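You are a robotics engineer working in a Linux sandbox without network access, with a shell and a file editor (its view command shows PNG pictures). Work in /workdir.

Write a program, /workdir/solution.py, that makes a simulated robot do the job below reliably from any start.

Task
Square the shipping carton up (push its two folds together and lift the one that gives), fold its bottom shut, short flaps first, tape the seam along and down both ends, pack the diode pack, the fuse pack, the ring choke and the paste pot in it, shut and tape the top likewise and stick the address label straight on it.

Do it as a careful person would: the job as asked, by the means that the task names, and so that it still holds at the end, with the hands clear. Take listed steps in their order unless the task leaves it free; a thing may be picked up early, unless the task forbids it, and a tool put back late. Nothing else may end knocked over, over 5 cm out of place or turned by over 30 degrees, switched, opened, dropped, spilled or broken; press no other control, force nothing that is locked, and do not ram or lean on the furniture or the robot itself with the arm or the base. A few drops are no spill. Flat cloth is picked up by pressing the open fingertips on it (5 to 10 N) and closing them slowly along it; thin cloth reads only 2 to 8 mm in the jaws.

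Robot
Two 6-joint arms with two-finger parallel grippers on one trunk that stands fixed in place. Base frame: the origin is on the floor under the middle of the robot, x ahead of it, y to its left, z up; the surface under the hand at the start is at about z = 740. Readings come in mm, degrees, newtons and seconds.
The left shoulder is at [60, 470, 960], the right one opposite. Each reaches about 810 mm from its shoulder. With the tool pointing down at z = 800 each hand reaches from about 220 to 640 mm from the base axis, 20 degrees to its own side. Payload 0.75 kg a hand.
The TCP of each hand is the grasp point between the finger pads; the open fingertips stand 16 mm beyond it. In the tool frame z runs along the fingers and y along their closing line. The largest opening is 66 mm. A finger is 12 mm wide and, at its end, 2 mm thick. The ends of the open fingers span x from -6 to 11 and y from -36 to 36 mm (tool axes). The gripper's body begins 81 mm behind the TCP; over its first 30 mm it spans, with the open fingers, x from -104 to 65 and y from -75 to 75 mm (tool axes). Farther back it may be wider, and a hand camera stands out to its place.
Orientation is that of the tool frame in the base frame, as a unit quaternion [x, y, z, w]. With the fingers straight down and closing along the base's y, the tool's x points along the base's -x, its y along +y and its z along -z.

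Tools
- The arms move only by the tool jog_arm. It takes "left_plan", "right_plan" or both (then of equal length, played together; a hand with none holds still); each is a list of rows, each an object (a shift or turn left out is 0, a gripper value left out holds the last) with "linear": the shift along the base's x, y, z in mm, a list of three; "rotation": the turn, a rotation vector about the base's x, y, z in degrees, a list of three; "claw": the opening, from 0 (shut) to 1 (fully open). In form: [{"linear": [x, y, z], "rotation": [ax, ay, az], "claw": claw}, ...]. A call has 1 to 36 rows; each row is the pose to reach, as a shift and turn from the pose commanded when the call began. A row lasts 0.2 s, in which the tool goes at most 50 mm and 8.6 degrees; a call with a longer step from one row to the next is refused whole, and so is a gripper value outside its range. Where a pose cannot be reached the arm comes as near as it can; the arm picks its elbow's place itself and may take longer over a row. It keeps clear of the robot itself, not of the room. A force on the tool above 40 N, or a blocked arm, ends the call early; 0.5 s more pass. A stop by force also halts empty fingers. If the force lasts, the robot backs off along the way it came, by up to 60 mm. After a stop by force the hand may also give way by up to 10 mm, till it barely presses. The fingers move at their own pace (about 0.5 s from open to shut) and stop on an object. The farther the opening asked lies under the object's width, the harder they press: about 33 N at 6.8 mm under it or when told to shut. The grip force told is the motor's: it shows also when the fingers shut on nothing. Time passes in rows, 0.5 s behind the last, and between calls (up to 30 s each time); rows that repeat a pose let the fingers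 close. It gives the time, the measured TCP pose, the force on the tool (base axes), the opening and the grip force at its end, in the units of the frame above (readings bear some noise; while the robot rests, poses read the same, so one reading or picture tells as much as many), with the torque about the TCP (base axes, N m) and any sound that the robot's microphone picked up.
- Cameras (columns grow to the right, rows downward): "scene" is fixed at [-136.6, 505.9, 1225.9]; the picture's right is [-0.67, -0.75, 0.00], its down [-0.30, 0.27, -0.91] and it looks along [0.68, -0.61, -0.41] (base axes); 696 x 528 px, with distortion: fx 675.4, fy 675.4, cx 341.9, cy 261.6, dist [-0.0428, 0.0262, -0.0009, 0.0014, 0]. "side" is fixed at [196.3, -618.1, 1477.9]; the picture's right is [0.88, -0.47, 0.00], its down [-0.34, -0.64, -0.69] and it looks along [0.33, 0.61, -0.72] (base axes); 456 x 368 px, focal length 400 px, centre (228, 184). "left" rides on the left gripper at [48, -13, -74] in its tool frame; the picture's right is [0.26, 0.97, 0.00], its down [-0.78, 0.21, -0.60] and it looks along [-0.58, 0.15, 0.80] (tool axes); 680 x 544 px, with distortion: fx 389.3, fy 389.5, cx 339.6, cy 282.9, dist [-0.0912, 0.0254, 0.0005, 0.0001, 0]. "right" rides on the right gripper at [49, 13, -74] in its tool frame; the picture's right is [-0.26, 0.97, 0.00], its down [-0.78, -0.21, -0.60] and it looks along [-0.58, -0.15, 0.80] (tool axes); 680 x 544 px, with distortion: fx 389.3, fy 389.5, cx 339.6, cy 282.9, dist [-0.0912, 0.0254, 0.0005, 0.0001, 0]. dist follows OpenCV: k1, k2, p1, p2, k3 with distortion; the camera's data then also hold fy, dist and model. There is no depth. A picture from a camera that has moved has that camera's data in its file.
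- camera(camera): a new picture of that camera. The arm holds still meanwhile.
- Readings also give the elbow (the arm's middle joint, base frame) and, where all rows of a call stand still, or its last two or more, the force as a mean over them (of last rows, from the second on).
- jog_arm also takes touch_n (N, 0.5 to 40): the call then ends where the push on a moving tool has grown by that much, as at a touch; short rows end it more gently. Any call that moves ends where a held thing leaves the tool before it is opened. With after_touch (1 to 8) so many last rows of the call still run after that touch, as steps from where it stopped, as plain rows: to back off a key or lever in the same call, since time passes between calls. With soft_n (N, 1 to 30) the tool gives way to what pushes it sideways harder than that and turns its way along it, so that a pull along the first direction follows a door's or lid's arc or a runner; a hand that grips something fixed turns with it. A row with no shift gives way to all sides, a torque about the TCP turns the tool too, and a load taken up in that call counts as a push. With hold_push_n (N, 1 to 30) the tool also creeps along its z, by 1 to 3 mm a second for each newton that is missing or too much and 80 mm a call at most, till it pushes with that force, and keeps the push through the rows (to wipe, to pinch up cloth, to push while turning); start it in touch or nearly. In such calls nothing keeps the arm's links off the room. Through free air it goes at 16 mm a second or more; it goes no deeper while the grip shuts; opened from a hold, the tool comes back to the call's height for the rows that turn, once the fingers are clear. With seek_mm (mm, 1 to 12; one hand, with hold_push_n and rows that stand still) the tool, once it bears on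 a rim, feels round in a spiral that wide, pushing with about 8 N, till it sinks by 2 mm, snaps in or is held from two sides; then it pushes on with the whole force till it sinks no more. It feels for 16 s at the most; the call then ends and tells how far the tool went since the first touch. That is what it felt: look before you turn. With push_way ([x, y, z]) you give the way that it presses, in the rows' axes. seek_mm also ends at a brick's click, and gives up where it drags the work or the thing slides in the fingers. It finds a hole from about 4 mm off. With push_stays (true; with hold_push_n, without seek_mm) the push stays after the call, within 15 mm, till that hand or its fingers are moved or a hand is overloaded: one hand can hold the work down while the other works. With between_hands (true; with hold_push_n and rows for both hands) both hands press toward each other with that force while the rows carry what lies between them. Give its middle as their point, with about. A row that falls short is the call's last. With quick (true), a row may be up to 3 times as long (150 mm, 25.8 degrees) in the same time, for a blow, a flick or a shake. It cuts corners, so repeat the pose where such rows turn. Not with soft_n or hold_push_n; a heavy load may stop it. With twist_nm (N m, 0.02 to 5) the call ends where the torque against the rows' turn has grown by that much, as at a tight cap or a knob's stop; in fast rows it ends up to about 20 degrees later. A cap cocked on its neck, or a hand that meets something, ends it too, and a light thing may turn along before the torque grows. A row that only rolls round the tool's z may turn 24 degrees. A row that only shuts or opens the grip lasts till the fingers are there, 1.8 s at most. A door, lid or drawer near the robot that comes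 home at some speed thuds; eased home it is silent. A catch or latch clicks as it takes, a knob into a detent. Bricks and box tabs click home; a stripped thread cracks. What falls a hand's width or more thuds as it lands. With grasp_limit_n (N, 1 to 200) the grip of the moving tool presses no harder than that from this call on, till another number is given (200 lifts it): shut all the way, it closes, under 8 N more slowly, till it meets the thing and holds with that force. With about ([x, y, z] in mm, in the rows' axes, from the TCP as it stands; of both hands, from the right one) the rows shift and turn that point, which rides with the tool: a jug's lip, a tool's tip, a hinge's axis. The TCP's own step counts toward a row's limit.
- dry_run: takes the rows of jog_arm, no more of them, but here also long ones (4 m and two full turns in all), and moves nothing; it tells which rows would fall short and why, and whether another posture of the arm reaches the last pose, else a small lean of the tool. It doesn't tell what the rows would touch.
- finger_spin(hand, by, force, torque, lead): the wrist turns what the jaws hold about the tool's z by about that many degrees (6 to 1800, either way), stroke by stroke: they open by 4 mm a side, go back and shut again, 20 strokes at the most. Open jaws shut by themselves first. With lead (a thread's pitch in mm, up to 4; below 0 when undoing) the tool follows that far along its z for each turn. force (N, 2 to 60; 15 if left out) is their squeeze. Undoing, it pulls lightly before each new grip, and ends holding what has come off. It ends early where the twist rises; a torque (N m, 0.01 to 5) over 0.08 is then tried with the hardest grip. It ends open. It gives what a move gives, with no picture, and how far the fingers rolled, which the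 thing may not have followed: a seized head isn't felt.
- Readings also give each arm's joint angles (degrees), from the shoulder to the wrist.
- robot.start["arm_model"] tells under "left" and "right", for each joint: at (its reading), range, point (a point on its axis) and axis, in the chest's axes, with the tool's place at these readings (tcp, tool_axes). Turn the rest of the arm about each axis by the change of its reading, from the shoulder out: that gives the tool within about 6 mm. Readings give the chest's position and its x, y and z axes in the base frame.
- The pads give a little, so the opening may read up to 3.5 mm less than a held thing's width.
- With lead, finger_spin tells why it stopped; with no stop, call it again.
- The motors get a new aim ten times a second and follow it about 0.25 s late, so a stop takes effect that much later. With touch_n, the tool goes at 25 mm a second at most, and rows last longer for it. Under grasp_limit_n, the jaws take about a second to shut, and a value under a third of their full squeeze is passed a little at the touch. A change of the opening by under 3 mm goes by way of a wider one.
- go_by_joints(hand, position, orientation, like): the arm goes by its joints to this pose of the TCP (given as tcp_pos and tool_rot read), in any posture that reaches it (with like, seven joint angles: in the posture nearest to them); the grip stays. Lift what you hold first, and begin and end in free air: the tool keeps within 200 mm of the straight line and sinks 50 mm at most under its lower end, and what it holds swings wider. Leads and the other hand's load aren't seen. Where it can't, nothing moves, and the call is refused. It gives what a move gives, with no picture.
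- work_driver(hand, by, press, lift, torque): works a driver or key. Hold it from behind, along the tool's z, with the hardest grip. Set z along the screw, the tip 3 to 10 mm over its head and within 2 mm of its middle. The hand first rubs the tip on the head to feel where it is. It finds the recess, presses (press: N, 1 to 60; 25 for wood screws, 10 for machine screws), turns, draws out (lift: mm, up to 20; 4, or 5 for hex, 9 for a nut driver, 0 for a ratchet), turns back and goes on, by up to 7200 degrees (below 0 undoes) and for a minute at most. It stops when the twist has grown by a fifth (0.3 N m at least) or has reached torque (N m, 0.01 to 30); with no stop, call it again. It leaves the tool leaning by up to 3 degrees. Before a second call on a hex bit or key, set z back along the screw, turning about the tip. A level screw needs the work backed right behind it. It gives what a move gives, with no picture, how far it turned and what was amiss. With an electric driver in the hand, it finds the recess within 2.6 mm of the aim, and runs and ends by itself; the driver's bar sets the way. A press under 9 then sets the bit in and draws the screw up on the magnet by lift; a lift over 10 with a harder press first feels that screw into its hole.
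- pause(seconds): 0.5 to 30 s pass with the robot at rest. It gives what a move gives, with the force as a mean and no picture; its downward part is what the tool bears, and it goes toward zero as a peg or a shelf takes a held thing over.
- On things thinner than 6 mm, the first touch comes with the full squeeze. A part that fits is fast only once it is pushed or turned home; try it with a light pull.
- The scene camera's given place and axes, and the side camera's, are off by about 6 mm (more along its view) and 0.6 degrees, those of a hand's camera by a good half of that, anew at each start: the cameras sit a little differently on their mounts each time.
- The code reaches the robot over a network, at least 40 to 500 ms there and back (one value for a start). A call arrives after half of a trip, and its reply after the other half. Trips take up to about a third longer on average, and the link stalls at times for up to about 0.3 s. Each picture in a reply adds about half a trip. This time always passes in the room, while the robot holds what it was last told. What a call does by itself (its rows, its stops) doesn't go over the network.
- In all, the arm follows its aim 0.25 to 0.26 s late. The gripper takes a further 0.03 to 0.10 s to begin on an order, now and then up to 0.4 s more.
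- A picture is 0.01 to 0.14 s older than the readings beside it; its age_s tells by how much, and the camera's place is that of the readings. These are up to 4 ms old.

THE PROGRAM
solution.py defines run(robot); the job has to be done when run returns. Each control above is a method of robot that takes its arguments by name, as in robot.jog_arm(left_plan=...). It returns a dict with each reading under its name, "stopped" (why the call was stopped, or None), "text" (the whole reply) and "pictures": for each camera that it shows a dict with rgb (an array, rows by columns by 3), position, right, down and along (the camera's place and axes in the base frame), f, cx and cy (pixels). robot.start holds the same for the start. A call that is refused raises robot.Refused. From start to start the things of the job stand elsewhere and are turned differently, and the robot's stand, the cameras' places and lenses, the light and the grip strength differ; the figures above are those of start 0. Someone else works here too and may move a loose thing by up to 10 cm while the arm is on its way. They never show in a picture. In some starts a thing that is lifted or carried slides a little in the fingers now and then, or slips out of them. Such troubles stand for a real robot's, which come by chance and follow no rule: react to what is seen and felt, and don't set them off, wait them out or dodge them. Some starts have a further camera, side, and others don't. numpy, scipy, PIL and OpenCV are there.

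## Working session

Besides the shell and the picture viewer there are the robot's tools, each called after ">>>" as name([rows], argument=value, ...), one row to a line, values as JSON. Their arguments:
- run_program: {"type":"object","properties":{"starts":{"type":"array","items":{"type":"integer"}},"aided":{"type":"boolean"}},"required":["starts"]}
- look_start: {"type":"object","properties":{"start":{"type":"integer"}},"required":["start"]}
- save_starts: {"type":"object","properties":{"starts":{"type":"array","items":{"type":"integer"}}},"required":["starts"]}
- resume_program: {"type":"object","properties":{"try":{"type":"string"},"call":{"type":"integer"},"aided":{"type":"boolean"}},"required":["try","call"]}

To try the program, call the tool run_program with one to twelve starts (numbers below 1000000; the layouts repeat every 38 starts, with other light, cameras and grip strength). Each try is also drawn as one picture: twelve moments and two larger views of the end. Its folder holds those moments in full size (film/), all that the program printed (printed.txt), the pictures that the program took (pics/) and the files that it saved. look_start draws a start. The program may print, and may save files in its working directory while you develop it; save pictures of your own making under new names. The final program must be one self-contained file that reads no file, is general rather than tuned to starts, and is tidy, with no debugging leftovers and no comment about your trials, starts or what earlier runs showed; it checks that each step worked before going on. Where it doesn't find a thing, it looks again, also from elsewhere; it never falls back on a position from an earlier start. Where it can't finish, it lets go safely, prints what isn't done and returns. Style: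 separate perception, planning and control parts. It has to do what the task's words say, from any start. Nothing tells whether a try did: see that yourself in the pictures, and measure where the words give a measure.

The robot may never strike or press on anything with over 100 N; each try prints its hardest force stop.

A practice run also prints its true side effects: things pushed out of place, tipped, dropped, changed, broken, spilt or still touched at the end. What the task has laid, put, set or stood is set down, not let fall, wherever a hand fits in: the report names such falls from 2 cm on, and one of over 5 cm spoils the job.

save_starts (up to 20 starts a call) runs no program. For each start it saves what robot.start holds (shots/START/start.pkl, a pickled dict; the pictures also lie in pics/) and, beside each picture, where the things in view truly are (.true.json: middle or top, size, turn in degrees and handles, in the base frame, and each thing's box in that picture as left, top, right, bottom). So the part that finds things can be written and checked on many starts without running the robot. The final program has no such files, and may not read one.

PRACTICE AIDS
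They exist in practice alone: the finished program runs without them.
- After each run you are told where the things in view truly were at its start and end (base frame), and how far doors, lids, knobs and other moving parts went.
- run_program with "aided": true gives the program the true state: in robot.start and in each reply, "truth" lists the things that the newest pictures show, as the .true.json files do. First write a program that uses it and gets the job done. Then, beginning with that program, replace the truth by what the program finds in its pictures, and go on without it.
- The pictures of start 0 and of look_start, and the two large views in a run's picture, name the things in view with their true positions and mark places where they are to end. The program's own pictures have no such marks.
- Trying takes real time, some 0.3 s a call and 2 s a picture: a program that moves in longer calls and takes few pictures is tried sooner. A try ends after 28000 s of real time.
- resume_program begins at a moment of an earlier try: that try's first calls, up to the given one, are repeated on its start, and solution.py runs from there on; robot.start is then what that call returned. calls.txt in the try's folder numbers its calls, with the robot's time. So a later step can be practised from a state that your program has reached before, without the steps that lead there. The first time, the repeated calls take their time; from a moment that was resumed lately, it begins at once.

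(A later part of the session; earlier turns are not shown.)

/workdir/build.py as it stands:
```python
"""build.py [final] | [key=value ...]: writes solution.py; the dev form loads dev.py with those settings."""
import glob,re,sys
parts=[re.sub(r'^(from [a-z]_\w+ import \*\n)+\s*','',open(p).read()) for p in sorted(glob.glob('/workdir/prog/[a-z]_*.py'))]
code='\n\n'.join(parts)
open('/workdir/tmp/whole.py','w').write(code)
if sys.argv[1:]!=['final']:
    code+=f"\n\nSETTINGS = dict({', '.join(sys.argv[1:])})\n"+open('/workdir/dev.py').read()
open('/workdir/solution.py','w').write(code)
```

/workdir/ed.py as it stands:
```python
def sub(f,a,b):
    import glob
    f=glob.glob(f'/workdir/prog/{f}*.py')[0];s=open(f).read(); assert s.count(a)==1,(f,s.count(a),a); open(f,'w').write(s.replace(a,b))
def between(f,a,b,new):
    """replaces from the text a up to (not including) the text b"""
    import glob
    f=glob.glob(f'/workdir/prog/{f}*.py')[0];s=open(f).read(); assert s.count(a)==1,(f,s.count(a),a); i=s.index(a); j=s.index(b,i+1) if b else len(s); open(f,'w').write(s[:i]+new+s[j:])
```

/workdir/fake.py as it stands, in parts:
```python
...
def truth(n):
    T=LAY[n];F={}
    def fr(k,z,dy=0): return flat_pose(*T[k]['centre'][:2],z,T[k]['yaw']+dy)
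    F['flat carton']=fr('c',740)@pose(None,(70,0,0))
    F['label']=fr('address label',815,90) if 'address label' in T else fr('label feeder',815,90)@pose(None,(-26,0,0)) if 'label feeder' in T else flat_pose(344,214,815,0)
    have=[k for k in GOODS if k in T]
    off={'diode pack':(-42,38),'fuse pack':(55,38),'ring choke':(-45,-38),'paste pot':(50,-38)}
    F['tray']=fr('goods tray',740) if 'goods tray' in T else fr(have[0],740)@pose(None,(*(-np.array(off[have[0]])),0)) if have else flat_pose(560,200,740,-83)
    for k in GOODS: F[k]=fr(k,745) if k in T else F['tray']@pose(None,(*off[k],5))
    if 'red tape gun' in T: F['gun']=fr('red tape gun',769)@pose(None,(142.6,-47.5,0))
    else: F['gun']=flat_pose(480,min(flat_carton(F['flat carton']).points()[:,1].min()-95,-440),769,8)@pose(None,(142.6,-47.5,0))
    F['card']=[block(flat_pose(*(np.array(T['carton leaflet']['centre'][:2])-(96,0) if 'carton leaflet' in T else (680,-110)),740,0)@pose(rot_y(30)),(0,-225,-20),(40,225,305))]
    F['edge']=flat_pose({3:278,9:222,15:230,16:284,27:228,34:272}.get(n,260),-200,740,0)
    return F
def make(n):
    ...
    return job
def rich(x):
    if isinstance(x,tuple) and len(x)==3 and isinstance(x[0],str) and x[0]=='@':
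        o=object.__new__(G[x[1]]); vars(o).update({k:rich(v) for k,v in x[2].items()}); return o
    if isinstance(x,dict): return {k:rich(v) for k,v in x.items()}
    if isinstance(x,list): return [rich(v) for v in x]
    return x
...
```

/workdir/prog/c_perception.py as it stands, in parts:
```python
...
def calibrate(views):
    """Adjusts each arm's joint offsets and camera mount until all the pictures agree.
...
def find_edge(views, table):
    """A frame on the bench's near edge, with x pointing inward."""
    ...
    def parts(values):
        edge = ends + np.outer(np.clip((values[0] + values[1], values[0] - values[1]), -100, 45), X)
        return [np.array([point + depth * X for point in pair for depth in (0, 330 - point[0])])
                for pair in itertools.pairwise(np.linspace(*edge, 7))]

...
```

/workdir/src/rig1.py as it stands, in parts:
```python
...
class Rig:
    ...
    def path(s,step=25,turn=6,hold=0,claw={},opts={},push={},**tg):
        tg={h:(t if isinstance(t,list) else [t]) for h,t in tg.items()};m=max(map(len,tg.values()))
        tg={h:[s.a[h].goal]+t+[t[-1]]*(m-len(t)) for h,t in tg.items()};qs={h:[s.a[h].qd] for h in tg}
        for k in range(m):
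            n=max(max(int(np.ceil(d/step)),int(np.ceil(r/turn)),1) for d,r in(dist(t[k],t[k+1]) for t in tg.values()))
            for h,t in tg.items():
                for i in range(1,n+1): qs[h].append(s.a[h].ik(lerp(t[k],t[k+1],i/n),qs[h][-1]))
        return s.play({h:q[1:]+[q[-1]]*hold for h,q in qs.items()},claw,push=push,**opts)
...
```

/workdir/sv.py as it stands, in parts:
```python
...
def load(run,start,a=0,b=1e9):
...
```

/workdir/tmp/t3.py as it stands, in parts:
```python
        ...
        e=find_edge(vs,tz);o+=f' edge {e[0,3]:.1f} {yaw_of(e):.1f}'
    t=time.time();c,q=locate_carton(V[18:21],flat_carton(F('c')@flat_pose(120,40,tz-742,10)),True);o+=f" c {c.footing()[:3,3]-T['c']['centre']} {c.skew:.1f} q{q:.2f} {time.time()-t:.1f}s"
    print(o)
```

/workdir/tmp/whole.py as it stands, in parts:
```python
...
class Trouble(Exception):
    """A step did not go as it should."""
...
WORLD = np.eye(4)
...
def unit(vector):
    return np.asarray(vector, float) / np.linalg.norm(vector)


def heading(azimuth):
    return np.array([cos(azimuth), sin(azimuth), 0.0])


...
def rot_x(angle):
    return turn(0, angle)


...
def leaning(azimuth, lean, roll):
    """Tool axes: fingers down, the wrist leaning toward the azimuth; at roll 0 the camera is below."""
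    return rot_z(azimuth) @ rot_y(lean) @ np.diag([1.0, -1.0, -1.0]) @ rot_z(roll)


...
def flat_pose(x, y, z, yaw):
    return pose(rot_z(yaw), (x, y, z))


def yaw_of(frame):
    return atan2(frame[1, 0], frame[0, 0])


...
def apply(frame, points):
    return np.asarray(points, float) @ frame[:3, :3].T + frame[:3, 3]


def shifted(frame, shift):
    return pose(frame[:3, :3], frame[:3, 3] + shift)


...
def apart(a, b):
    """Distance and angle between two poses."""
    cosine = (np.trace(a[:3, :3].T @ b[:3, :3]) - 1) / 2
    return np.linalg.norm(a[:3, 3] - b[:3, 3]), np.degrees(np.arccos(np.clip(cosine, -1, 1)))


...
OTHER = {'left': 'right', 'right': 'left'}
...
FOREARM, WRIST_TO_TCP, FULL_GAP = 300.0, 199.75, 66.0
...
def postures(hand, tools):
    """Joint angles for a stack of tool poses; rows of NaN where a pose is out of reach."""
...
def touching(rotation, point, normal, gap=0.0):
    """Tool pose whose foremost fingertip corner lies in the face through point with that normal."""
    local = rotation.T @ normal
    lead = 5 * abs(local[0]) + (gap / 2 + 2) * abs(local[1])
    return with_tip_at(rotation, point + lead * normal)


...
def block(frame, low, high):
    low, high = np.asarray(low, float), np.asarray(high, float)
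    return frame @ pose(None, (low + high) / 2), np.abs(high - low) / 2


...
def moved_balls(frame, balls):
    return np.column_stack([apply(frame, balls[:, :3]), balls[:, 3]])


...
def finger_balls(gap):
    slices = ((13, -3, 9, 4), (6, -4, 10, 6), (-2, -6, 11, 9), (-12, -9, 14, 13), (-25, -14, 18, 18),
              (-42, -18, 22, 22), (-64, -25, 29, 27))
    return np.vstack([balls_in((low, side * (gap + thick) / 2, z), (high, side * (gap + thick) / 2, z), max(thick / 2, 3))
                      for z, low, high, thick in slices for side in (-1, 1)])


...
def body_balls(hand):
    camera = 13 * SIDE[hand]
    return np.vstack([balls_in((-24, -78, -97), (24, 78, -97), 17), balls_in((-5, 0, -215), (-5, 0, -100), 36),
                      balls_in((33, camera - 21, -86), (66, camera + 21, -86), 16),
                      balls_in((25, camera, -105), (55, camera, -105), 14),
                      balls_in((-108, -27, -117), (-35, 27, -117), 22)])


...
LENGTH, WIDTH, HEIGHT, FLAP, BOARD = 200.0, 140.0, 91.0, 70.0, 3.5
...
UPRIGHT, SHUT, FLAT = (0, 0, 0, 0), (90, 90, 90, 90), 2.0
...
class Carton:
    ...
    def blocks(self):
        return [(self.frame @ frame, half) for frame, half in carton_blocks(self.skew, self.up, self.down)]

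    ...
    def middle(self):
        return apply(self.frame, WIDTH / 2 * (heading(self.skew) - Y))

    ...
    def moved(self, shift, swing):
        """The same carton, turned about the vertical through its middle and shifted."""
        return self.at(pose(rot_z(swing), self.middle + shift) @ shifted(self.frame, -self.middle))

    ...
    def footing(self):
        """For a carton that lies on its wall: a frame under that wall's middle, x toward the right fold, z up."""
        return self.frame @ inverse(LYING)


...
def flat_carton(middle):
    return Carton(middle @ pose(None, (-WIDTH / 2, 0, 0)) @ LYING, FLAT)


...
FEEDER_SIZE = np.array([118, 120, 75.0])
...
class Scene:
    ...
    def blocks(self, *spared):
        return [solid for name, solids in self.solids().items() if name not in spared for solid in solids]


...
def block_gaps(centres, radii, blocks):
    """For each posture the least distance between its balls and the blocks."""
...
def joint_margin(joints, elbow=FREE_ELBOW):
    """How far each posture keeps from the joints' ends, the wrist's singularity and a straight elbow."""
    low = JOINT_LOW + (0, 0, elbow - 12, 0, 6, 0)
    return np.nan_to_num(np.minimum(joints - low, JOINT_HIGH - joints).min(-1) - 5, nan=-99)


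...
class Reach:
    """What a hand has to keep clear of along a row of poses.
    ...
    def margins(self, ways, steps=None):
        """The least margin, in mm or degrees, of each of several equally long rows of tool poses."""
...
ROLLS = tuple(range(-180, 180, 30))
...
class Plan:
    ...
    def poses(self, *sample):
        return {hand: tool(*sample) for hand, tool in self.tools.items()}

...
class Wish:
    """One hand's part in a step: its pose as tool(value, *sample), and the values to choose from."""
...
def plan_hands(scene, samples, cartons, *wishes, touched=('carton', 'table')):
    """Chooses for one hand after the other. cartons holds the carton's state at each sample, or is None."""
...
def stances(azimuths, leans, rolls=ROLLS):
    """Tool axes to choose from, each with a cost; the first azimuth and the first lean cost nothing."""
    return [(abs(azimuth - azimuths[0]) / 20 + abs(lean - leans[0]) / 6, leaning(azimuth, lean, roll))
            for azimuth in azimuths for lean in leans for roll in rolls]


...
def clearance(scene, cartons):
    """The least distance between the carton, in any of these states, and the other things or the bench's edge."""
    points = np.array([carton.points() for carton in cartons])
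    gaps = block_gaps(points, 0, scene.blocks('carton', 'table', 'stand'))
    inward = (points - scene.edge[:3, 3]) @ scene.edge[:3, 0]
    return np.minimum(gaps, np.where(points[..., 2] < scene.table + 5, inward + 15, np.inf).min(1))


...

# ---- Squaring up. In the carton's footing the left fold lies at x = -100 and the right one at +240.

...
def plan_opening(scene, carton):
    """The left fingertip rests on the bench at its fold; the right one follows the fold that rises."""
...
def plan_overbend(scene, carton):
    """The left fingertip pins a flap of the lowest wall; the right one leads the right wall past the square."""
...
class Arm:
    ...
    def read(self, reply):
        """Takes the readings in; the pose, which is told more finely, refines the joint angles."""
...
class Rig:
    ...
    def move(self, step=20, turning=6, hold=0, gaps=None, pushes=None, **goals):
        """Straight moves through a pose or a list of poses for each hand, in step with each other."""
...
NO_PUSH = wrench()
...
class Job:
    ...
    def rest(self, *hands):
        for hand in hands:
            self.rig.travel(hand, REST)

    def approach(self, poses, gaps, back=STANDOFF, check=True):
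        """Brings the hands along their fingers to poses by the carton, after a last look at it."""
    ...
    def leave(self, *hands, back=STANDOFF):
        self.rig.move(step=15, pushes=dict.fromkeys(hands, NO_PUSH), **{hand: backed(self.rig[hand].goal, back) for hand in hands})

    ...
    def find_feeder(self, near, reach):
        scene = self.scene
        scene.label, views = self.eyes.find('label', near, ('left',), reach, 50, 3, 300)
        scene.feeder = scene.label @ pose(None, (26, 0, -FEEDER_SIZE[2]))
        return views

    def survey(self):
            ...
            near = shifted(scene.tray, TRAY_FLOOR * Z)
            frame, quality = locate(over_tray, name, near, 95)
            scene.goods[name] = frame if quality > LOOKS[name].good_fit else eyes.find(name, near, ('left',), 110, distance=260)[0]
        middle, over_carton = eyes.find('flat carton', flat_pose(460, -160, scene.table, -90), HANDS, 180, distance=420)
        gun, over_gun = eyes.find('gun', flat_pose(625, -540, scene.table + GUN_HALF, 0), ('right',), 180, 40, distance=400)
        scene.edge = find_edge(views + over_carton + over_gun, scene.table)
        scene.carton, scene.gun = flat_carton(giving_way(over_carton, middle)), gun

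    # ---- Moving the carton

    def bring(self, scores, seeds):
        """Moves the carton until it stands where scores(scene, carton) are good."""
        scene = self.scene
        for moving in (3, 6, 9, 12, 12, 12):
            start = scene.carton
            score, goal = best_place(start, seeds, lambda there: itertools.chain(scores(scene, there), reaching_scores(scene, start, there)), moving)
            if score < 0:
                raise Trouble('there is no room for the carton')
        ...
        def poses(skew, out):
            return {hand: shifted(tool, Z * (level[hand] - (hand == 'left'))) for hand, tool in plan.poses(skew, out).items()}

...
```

View /workdir/tmp/a.png

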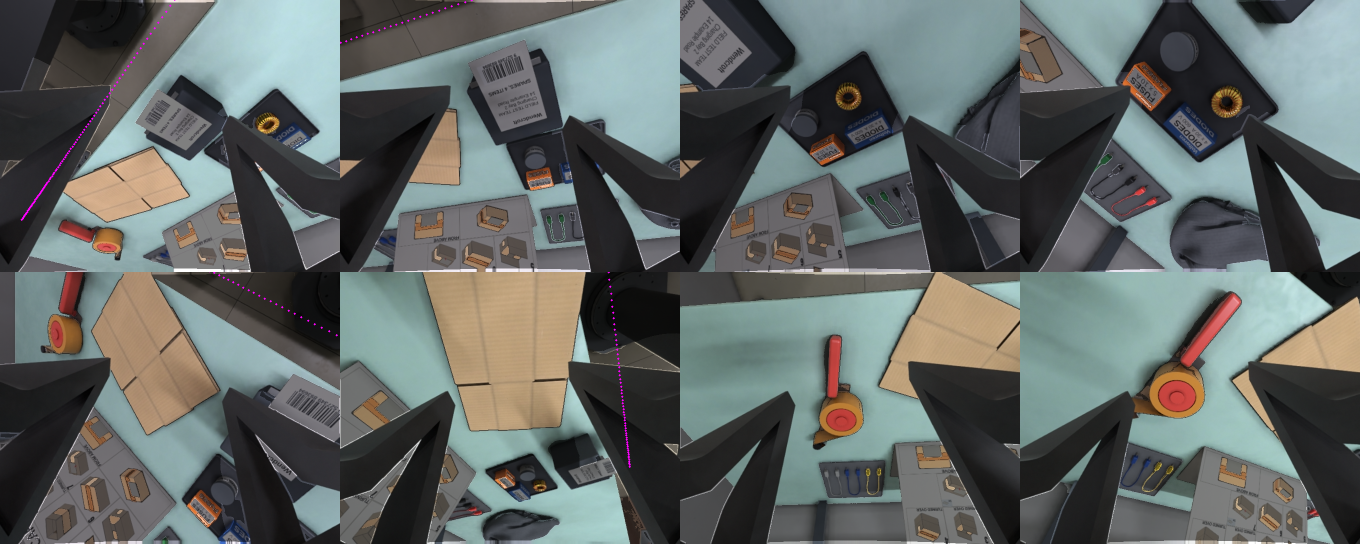

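```bash
cd /workdir && python - <<'EOF'
import sys; sys.path.insert(0,'/workdir')
from ed import *
sub('c_',"np.clip((values[0] + values[1], values[0] - values[1]), -100, 45), X)","np.clip((values[0] + values[1], values[0] - values[1]), -120, 120), X)")
sub('c_',"(0, 330 - point[0])","(0, 410 - point[0])")
EOF
python build.py final; python - <<'EOF'
from sv import *
import pickle
E={}
for n in (5,6,10,11,12,13,17,19,20,22,23,24):
    V=[v for v in load(68,n) if v.stage==1]
    V=[v for v in V if v.scene.tray is None and v.scene.feeder is None or len(v.scene.goods)==4]
    e=find_edge(V,738);print(n,round(e[0,3]),round(yaw_of(e),1),end='; ');E[n]=e[0,3]
EOF
python - <<'EOF'
s=open('/workdir/fake.py').read()
s=s.replace("{3:278,9:222,15:230,16:284,27:228,34:272}.get(n,260)","{5:330,9:230,15:230,24:230,27:230,36:230,37:230,4:230}.get(n,280)")
s=s.replace("    F['card']=[block(flat_pose(*(np.array(T['carton leaflet']['centre'][:2])-(96,0) if 'carton leaflet' in T else (680,-110)),740,0)","    F['card']=[block(flat_pose(*(np.array(T['carton leaflet']['centre'][:2])-(96,0) if 'carton leaflet' in T else (680,-110)),740,0)")
open('/workdir/fake.py','w').write(s)
EOF
python - <<'EOF'
import pickle
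L=pickle.load(open('/workdir/tmp/layouts.pkl','rb'))
for n in range(38):
    T=L[n]
    if 'red tape gun' not in T: continue
    f=lambda k:(f"({T[k]['centre'][0]:.0f},{T[k]['centre'][1]:.0f},{T[k]['yaw']:.0f})" if k in T else '-')
    print(n,'c',f('c'),'feed',f('label feeder'),'tray',f('goods tray'),'gun',f('red tape gun'),'card',f('carton leaflet'))
EOF
```

```text
5 332 0.3; 6 278 -0.4; 10 284 -0.3; 11 284 0.3; 12 278 0.1; 13 280 0.6; 17 288 0.1; 19 282 0.5; 20 278 0.3; 22 284 0.3; 23 280 -0.1; 24 230 0.4; 0 c (476,-103,-80) feed (370,213,-93) tray (560,200,-83) gun (466,-466,15) card -
3 c (477,-161,-126) feed (383,153,-108) tray (647,192,179) gun (472,-522,-15) card (764,-207,-87)
5 c (502,-166,-112) feed (418,90,-84) tray (611,149,-86) gun (548,-527,-10) card (830,-160,-90)
6 c (537,-134,-103) feed (379,95,-79) tray (571,119,-95) gun (529,-580,-3) card (780,-210,-90)
9 c (477,-53,-90) feed (378,259,-92) tray (572,210,-2) gun (527,-470,0) card (726,-111,-92)
10 c (518,-53,-160) feed (386,240,-76) tray (570,215,-90) gun (527,-471,24) card (748,-117,-90)
11 c (450,-51,-82) feed (456,138,-96) tray (641,250,98) gun (497,-439,15) card (780,-110,-90)
12 c (466,-124,-104) feed (363,133,-88) tray (570,115,-90) gun (522,-571,20) card (780,-209,-89)
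13 c (528,-190,-93) feed (375,84,-72) tray (598,132,165) gun (514,-581,-12) card (780,-210,-90)
15 c (412,-207,-96) feed (356,-9,-107) tray (580,103,-160) gun (449,-523,9) card (730,-260,-90)
16 c (497,-196,-110) feed (390,50,-90) tray (602,118,15) gun (489,-580,0) card (780,-260,-90)
17 c (501,-147,-95) feed (400,110,-95) tray (570,165,-90) gun (476,-456,-7) card (780,-160,-90)
19 c (492,-42,-90) feed (379,155,-82) tray (570,215,-90) gun (484,-403,22) card (780,-110,-90)
20 c (455,-115,-90) feed (390,150,-90) tray (619,193,161) gun (489,-480,0) card (780,-160,-90)
22 c (459,-131,-106) feed (373,98,-101) tray (570,115,-90) gun (494,-534,-6) card (773,-202,-90)
23 c (488,-82,-78) feed (423,133,-95) tray (646,189,-2) gun (485,-441,4) card (780,-160,-90)
24 c (459,-164,-104) feed (383,59,-67) tray (589,133,175) gun (421,-485,15) card (719,-215,-88)
27 c (388,-102,-59) feed (353,149,-76) tray (585,190,-86) gun (452,-496,19) card (707,-153,-89)
34 c (498,-49,-99) feed (386,221,-61) tray (620,253,-170) gun (496,-417,-16) card (774,-115,-91)
```

```bash
cd /workdir && python - <<'EOF'
s=open('/workdir/fake.py').read()
s=s.replace("{5:330,9:230,15:230,24:230,27:230,36:230,37:230,4:230}.get(n,280)","{5:330,9:230,15:230,24:230,27:230,36:230,37:230,4:230}.get(n,280)")
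s=s.replace("def rich(x):","def surveyed(n):\n    job=make(n);job.calibrate();job.survey();return job\ndef rich(x):",1)
open('/workdir/fake.py','w').write(s)
EOF
cat > tmp/bf.py <<'EOF'
import sys,os;sys.path.insert(0,'/workdir');os.environ['nobuild']='1'
from fake import *
for n in map(int,sys.argv[1:]):
    job=surveyed(n);s=job.scene;c=s.carton;t0=time.time();rows=[]
    for x in range(340,600,20):
        for y in range(-320,-40,20):
            for yaw in range(-150,-20,10):
                t=c.moved(np.array([x,y,c.middle[2]])-c.middle,yaw-yaw_of(c.frame))
                cl=clearance(s,[replace(t,skew=k) for k in (FLAT,90,135)]).min()
                if cl<-5: continue
                o=plan_opening(s,t).score
                b=plan_overbend(s,t).score if o>-22 else -99
                rows.append((min(cl,o,b),x,y,yaw,cl,o,b))
    rows.sort(reverse=True)
    print(n,len(rows),f'{time.time()-t0:.0f}s');print(np.array(rows[:6]).round().astype(int))
    print(' best opening',np.array(sorted(rows,key=lambda r:-min(r[4],r[5]))[:3]).round().astype(int).tolist())
EOF
(python tmp/bf.py 5 6 11 13 > tmp/o1.txt 2>&1 & python tmp/bf.py 15 16 24 22 > tmp/o2.txt 2>&1; wait); cat tmp/o1.txt tmp/o2.txt
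```

```text
5 1064 64s
[[ -5 580 -60 -70  -5   0   1]
 [ -5 580 -80 -70  -5   0   0]
 [ -5 560 -60 -70  -5   2   2]
 [ -5 560 -80 -70  -5   0   2]
 [ -5 540 -60 -80  -5   7   7]
 [ -5 540 -80 -80  -5   6   7]]
 best opening [[-15, 480, -220, -70, -1, 1, -15], [-5, 580, -60, -70, -5, 0, 1], [-5, 580, -80, -70, -5, 0, 0]]
6 1484 119s
[[  -5  520  -60  -70   -5    8    4]
 [  -5  520  -80  -70   -5    5    5]
 [  -5  520 -100  -70   -5    1    2]
 [  -5  520 -120  -70   -5    0    2]
 [  -5  500  -60  -80   -5    6    9]
 [  -5  500  -80  -80   -5    3    9]]
 best opening [[-109, 460, -220, -60, 4, 6, -109], [-109, 460, -240, -60, 11, 4, -109], [-109, 480, -240, -50, 11, 3, -109]]
11 1484 153s
[[  -5  560  -60  -90   -5    1    8]
 [  -5  540 -180  -70   -5    0    0]
 [  -5  520  -80 -100   -5    0   11]
 [  -5  520 -140  -60   -5    6    0]
 [  -5  500  -60  -50   -5    0    1]
 [  -5  500  -80  -50   -5    0    0]]
 best opening [[-18, 420, -200, -80, 6, 2, -18], [-18, 400, -180, -90, 9, 0, -18], [-18, 420, -180, -80, 2, 0, -18]]
13 1484 100s
[[  -5  580 -140  -70   -5    3    0]
 [  -5  560 -120  -60   -5    0    0]
 [  -5  560 -140  -70   -5    4    0]
 [  -5  540  -60  -60   -5    0    0]
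 [  -5  540 -120  -70   -5    0    0]
 [  -5  540 -140  -80   -5    0    1]]
 best opening [[-20, 440, -240, -70, 9, 2, -20], [-109, 460, -220, -60, 1, 6, -109], [-109, 480, -220, -50, 0, 2, -109]]
15 1974 137s
[[  -5  480 -120  -80   -5   17    0]
 [  -5  480 -160  -90   -5    4    0]
 [  -5  460 -120  -80   -5   11    2]
 [  -5  460 -160  -90   -5    9    1]
 [  -5  460 -180  -90   -5    2    0]
 [  -5  440  -80  -70   -5   18    1]]
 best opening [[-5, 480, -120, -80, -5, 17, 0], [-5, 480, -160, -90, -5, 4, 0], [-5, 460, -120, -80, -5, 11, 2]]
16 1484 111s
[[  -5  560 -120  -70   -5    1    0]
 [  -5  540  -80  -70   -5    5    0]
 [  -5  520  -60  -70   -5    4    1]
 [  -5  520  -80  -80   -5    2    2]
 [  -5  520 -100  -80   -5    4    2]
 [  -5  520 -120  -80   -5    4    0]]
 best opening [[-5, 560, -120, -70, -5, 1, 0], [-5, 540, -80, -70, -5, 5, 0], [-5, 520, -60, -70, -5, 4, 1]]
24 1974 154s
[[  -5  520  -60  -70   -5   11    1]
 [  -5  520  -80  -70   -5    6    1]
 [  -5  520 -100  -70   -5    3    0]
 [  -5  520 -120  -70   -5    0    0]
 [  -5  500  -60  -70   -5    3    2]
 [  -5  500  -80  -80   -5    5    6]]
 best opening [[-5, 520, -60, -70, -5, 11, 1], [-5, 520, -80, -70, -5, 6, 1], [-5, 520, -100, -70, -5, 3, 0]]
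22 1484 114s
[[  -5  520 -120  -70   -5    0    2]
 [  -5  520 -140  -70   -5    0    2]
 [  -5  500  -60  -80   -5    3   10]
 [  -5  500  -80  -80   -5    1    7]
 [  -5  500 -100  -80   -5    4    7]
 [  -5  500 -120  -80   -5    4    6]]
 best opening [[-109, 460, -240, -60, 11, 4, -109], [-14, 460, -220, -70, 9, 3, -14], [-18, 440, -220, -70, 3, 7, -18]]
```

```bash
cd /workdir && cat > tmp/bf.py <<'EOF'
import sys,os;sys.path.insert(0,'/workdir');os.environ['nobuild']='1'
from fake import *
base=flat_carton(flat_pose(70,0,0,0))
print(base.footing().round()) if 0 else 0
sweep=[b for k in (21,30,40,50,62,75,90,105,120,135) for b in replace(base,skew=k).blocks()]
table=[block(WORLD,(-500,-500,-100),(500,500,0))]
PINS=[]
for side in (-1,1):
  for along in (75,40,5,-30):
    for az in (100,115,130,145,160):
      for lean in (20,30,38,45,52,60,68):
        for roll in ROLLS:
            t=touching(leaning(side*az,lean,roll),np.array([along,side*107,BOARD]),Z)
            B=moved_balls(t,body_balls('left'));F=moved_balls(t,finger_balls(0));F=F[F[:,2]>14]
            g=min(block_gaps(B[:,:3],B[:,3],sweep+table),block_gaps(F[:,:3],F[:,3],sweep)+8)
            if g>3: PINS.append((t,g,(side,along,az,lean,roll)))
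print(len(PINS),{k:sorted({p[2][i] for p in PINS}) for i,k in enumerate('side along az lean roll'.split())})
T=np.array([p[0] for p in PINS]);GG=np.array([p[1] for p in PINS])
for n in map(int,sys.argv[1:]):
    job=surveyed(n);s=job.scene;c=s.carton;t0=time.time();rows=[]
    R=Reach('left',s.blocks('carton','table'))
    for x in range(340,600,20):
        for y in range(-320,-40,20):
            for yaw in range(-140,-20,10):
                t=c.moved(np.array([x,y,c.middle[2]])-c.middle,yaw-yaw_of(c.frame))
                cl=clearance(s,[replace(t,skew=k) for k in (FLAT,60,90,135)])
                if cl[0]<0: continue
                o=plan_opening(s,t).score
                b,k=-99,0
                if cl.min()>-4:
                    W=t.footing()@T; ok=np.flatnonzero(joint_margin(postures('left',W))>0)
                    if len(ok): m=np.minimum(R.margins(W[ok,None]),GG[ok]);k=ok[m.argmax()];b=m.max()
                rows.append((x,y,yaw,cl[:2].min(),cl.min(),o,b,*PINS[k][2]))
    A=np.array(rows).round().astype(int);print('==',n,len(rows),f'{time.time()-t0:.0f}s  x y yaw clflat cl135 open pin')
    for nm,cols in (('all',[4,5,6]),('open',[3,5]),('bend',[4,6])):
        v=A[:,cols].min(1);print(' ',nm,(v>0).sum(),*[A[i].tolist() if nm!='open' else A[i,:7].tolist() for i in np.argsort(-v)[:2]])
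EOF
(python tmp/bf.py 5 6 11 13 > tmp/o1.txt 2>&1 & python tmp/bf.py 15 16 24 22 > tmp/o2.txt 2>&1; wait); cat tmp/o1.txt tmp/o2.txt
```

```text
355 {'side': [-1, 1], 'along': [-30, 5, 40, 75], 'az': [100, 115, 130], 'lean': [38, 45, 52, 60], 'roll': [-180, -150, -120, -90, -60, -30, 0, 30, 60, 90, 120, 150]}
== 5 317 14s  x y yaw clflat cl135 open pin
  all 0 [440, -260, -90, 10, 10, -15, 1, -1, -30, 130, 52, 90] [460, -220, -90, 30, 8, -17, 7, -1, -30, 130, 52, 90]
  open 1 [500, -200, -60, 1, -5, 4, -99] [520, -180, -50, 8, -5, 0, -99]
  bend 85 [480, -220, -120, 7, 7, -109, 7, -1, -30, 100, 45, 30] [480, -220, -90, 50, 7, -23, 7, -1, -30, 130, 52, 90]
== 6 407 20s  x y yaw clflat cl135 open pin
  all 0 [400, -260, -100, 3, 3, -12, 6, -1, -30, 115, 52, 0] [480, -220, -90, 61, 9, -13, 7, -1, -30, 130, 52, 90]
  open 12 [480, -200, -50, 11, -5, 7, -99] [460, -200, -60, 11, -5, 7, -99]
  bend 125 [440, -240, -120, 17, 17, -109, 9, -1, -30, 100, 45, -180] [440, -220, -120, 17, 15, -109, 9, -1, 5, 100, 45, -150]
== 11 201 12s  x y yaw clflat cl135 open pin
  all 0 [420, -180, -80, 12, 2, 0, -3, -1, -30, 115, 45, 30] [420, -200, -80, 6, 6, 2, -3, -1, -30, 115, 45, 30]
  open 11 [460, -140, -60, 11, -5, 10, -99] [480, -140, -60, 10, -5, 9, -99]
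  bend 41 [440, -200, -130, 10, 10, -109, 11, -1, 5, 115, 60, -30] [460, -180, -130, 18, 14, -109, 10, -1, 40, 115, 60, -30]
== 13 459 17s  x y yaw clflat cl135 open pin
  all 0 [560, -160, -90, 8, 0, -14, 5, -1, 5, 130, 52, 90] [480, -220, -90, 65, 2, -14, 7, -1, -30, 130, 52, 90]
  open 7 [480, -180, -50, 11, -5, 6, -99] [460, -220, -60, 11, 1, 6, -99]
  bend 127 [460, -180, -120, 19, 10, -109, 10, -1, 40, 100, 45, 30] [440, -240, -120, 17, 17, -109, 9, -1, -30, 100, 52, 30]
355 {'side': [-1, 1], 'along': [-30, 5, 40, 75], 'az': [100, 115, 130], 'lean': [38, 45, 52, 60], 'roll': [-180, -150, -120, -90, -60, -30, 0, 30, 60, 90, 120, 150]}
== 15 61 7s  x y yaw clflat cl135 open pin
  all 0 [420, -260, -30, 1, 0, -15, -21, 1, -30, 115, 45, -30] [340, -280, -90, 6, -5, -21, -99, -1, 75, 100, 38, 30]
  open 0 [420, -260, -30, 1, 0, -15, -21] [360, -280, -80, 2, -5, -20, -99]
  bend 7 [400, -260, -130, 3, 3, -109, 4, -1, 40, 100, 52, 30] [400, -260, -140, 19, 12, -109, 3, -1, 75, 100, 45, 30]
== 16 350 13s  x y yaw clflat cl135 open pin
  all 0 [460, -260, -90, 79, 9, -20, 2, -1, -30, 130, 52, 120] [400, -280, -100, 3, 3, -21, 2, -1, -30, 115, 52, -60]
  open 0 [480, -200, -50, 2, -5, 0, -99] [480, -220, -50, 10, -5, 0, -99]
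  bend 56 [460, -200, -130, 15, 14, -109, 6, -1, 75, 100, 45, 30] [480, -200, -120, 10, 10, -109, 6, -1, 40, 100, 52, 30]
== 24 85 8s  x y yaw clflat cl135 open pin
  all 0 [420, -200, -30, 1, 0, -12, -21, 1, 5, 115, 45, -30] [420, -220, -30, 1, 0, -12, -21, 1, 40, 130, 60, -30]
  open 3 [420, -200, -60, 9, -5, 6, -99] [400, -220, -60, 1, -5, 1, -99]
  bend 7 [400, -220, -130, 5, 3, -109, 8, -1, 75, 100, 45, -150] [400, -240, -140, 18, 2, -109, 5, -1, 40, 100, 38, 120]
== 22 259 15s  x y yaw clflat cl135 open pin
  all 0 [400, -260, -100, 3, 3, -12, 6, -1, -30, 115, 52, 0] [460, -220, -90, 59, 9, -14, 7, -1, -30, 130, 52, 90]
  open 20 [460, -200, -60, 11, -5, 8, -99] [440, -220, -70, 9, 3, 7, -99]
  bend 102 [440, -200, -120, 17, 17, -109, 11, -1, 5, 100, 52, 120] [480, -200, -110, 28, 13, -36, 10, -1, -30, 100, 52, 30]
```

```bash
cd /workdir; python - <<'EOF'
import sys; sys.path.insert(0,'/workdir')
from ed import *
sub('d_s',"# ---- Squaring up. In the carton's footing",'''# ---- Making room. The left hand can only just reach the carton, and the label feeder may stand in its way.

ROOMY = 230.0    # a feeder this far to the left hinders nothing


def feeder_gap(scene, frames):
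    """The least distance between the feeder at these frames and the other things or the bench's edge."""
    outline = np.array([(x, y, z) for x in (-1, 0, 1) for y in (-1, -0.5, 0, 0.5, 1) for z in (0.1, 1)]) * FEEDER_SIZE * (0.5, 0.5, 1)
    points = np.vstack([apply(frame, outline) for frame in frames])
    inward = (points - scene.edge[:3, 3]) @ scene.edge[:3, 0]
    return min(block_gaps(points, 0, scene.blocks('feeder', 'label', 'table')), inward.min() + 30)


def plan_shove(scene, shift):
    """Both open fingertips push the feeder by the shift; the tool takes the share of it, and how far it stays off."""
    side = np.sign(shift @ scene.feeder[:3, 1])
    hand = 'right' if side > 0 else 'left'
    face = scene.feeder @ flat_pose(0, -side * FEEDER_SIZE[1] / 2, 24, -side * 90)

    def tool(stance, share, out):
        return shifted(face @ touching(stance, out * X, X, FULL_GAP), share * shift)

    options = [(cost + abs(tilt) / 8, rot_x(tilt) @ stance) for tilt in (0, -12, 12) for cost, stance in stances((0,), (40, 30, 50, 60), (0, 180))]
    return plan_hands(replace(scene, feeder=None, label=None), [(0, 15), (0.5, 0), (1, 0)], None,
                      Wish(hand, tool, options, FULL_GAP, 54, standoff=30), touched=('table',))


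def room_shift(scene):
    """The shift that takes the feeder well to the left, about square to its side, or None."""
    def score(shift):
        return min(feeder_gap(scene, [shifted(scene.feeder, share * shift) for share in (0.25, 0.5, 0.75, 1)]) + 4, plan_shove(scene, shift).score, 8)

    square = yaw_of(scene.feeder) + 90
    for length in np.arange(ROOMY - scene.feeder[1, 3], 35, -25):
        shift = max((length * heading(square + swing) for swing in (0, -8, 8, -16, 16)), key=score)
        if score(shift) > 0:
            return shift
    return None


# ---- Squaring up. In the carton's footing''')
sub('f_',"    # ---- Moving the carton\n",'''    def shove_feeder(self, shift):
        rig, scene = self.rig, self.scene
        plan = plan_shove(scene, shift)
        if plan.score < 0:
            raise Trouble('the label feeder is out of reach')
        (hand, tool), = plan.tools.items()
        self.rest(OTHER[hand])
        self.approach(plan.poses(0, 15), {hand: FULL_GAP}, 30, check=False)
        rig.move(step=5, **{hand: tool(0, 0)})
        for share in np.linspace(0, 1, int(np.linalg.norm(shift) / 50) + 2)[1:]:
            rig.move(step=8, pushes={hand: 4 * unit(shift)}, **{hand: tool(share, 0)})
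            if apart(rig[hand].tool, rig[hand].goal)[0] > 35:
                raise Trouble('the label feeder does not slide')
        rig.move(step=8, pushes={hand: NO_PUSH}, **{hand: tool(1, 25)})
        self.leave(hand, back=30)
        scene.label = shifted(scene.label, shift)

    # ---- Moving the carton
''')
EOF
cat > patch.py <<'EOF'
def _t2(self):
    scene=self.scene; home=scene.feeder; shift=room_shift(scene); print(shift)
    def feeder(): return [(t['centre'],t['yaw']) for k,t in SPY.truth.items() if k=='label feeder'],scene.feeder[:3,3],yaw_of(scene.feeder)
    print(feeder())
    self.shove_feeder(shift); self.find_feeder(scene.label,120); print(feeder())
    self.shove_feeder((home-scene.feeder)[:3,3]*(1,1,0)); self.find_feeder(scene.label,120); print(feeder())
Job.open_carton=_t2
EOF
python build.py final; nobuild=1 python - <<'EOF'
from fake import *
for n in (0,3,5,6,9,10,11,12,13,15,16,17,19,20,22,23,24,27,34):
    job=surveyed(n);s=job.scene;t=time.time();sh=room_shift(s);print(n,s.feeder[:2,3].round(),round(yaw_of(s.feeder)),sh, None if sh is None else (round(plan_shove(s,sh).score),round(plan_shove(replace(s,feeder=shifted(s.feeder,sh)),-sh).score)),f'{time.time()-t:.1f}s')
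EOF
python build.py until=3 once=1
```

```text
0 [370. 213.] -3 None None 0.0s
3 [383. 154.] -18 None None 0.1s
5 [418.  90.] 6 None None 0.2s
6 [379.  95.] 11 None None 0.2s
9 [378. 259.] -2 None None 0.0s
10 [386. 240.] 14 None None 0.0s
11 [456. 138.] -6 None None 0.1s
12 [363. 133.] 2 None None 0.1s
13 [375.  84.] 18 None None 0.2s
15 [356.  -9.] -17 None None 0.4s
16 [390.  50.] 0 None None 0.3s
17 [400. 110.] -5 None None 0.2s
19 [380. 156.] 8 None None 0.1s
20 [390. 150.] 0 None None 0.1s
22 [374.  98.] -11 None None 0.2s
23 [423. 133.] -5 None None 0.1s
24 [383.  58.] 23 None None 0.3s
27 [353. 149.] 14 None None 0.1s
34 [387. 222.] 29 None None 0.0s
```

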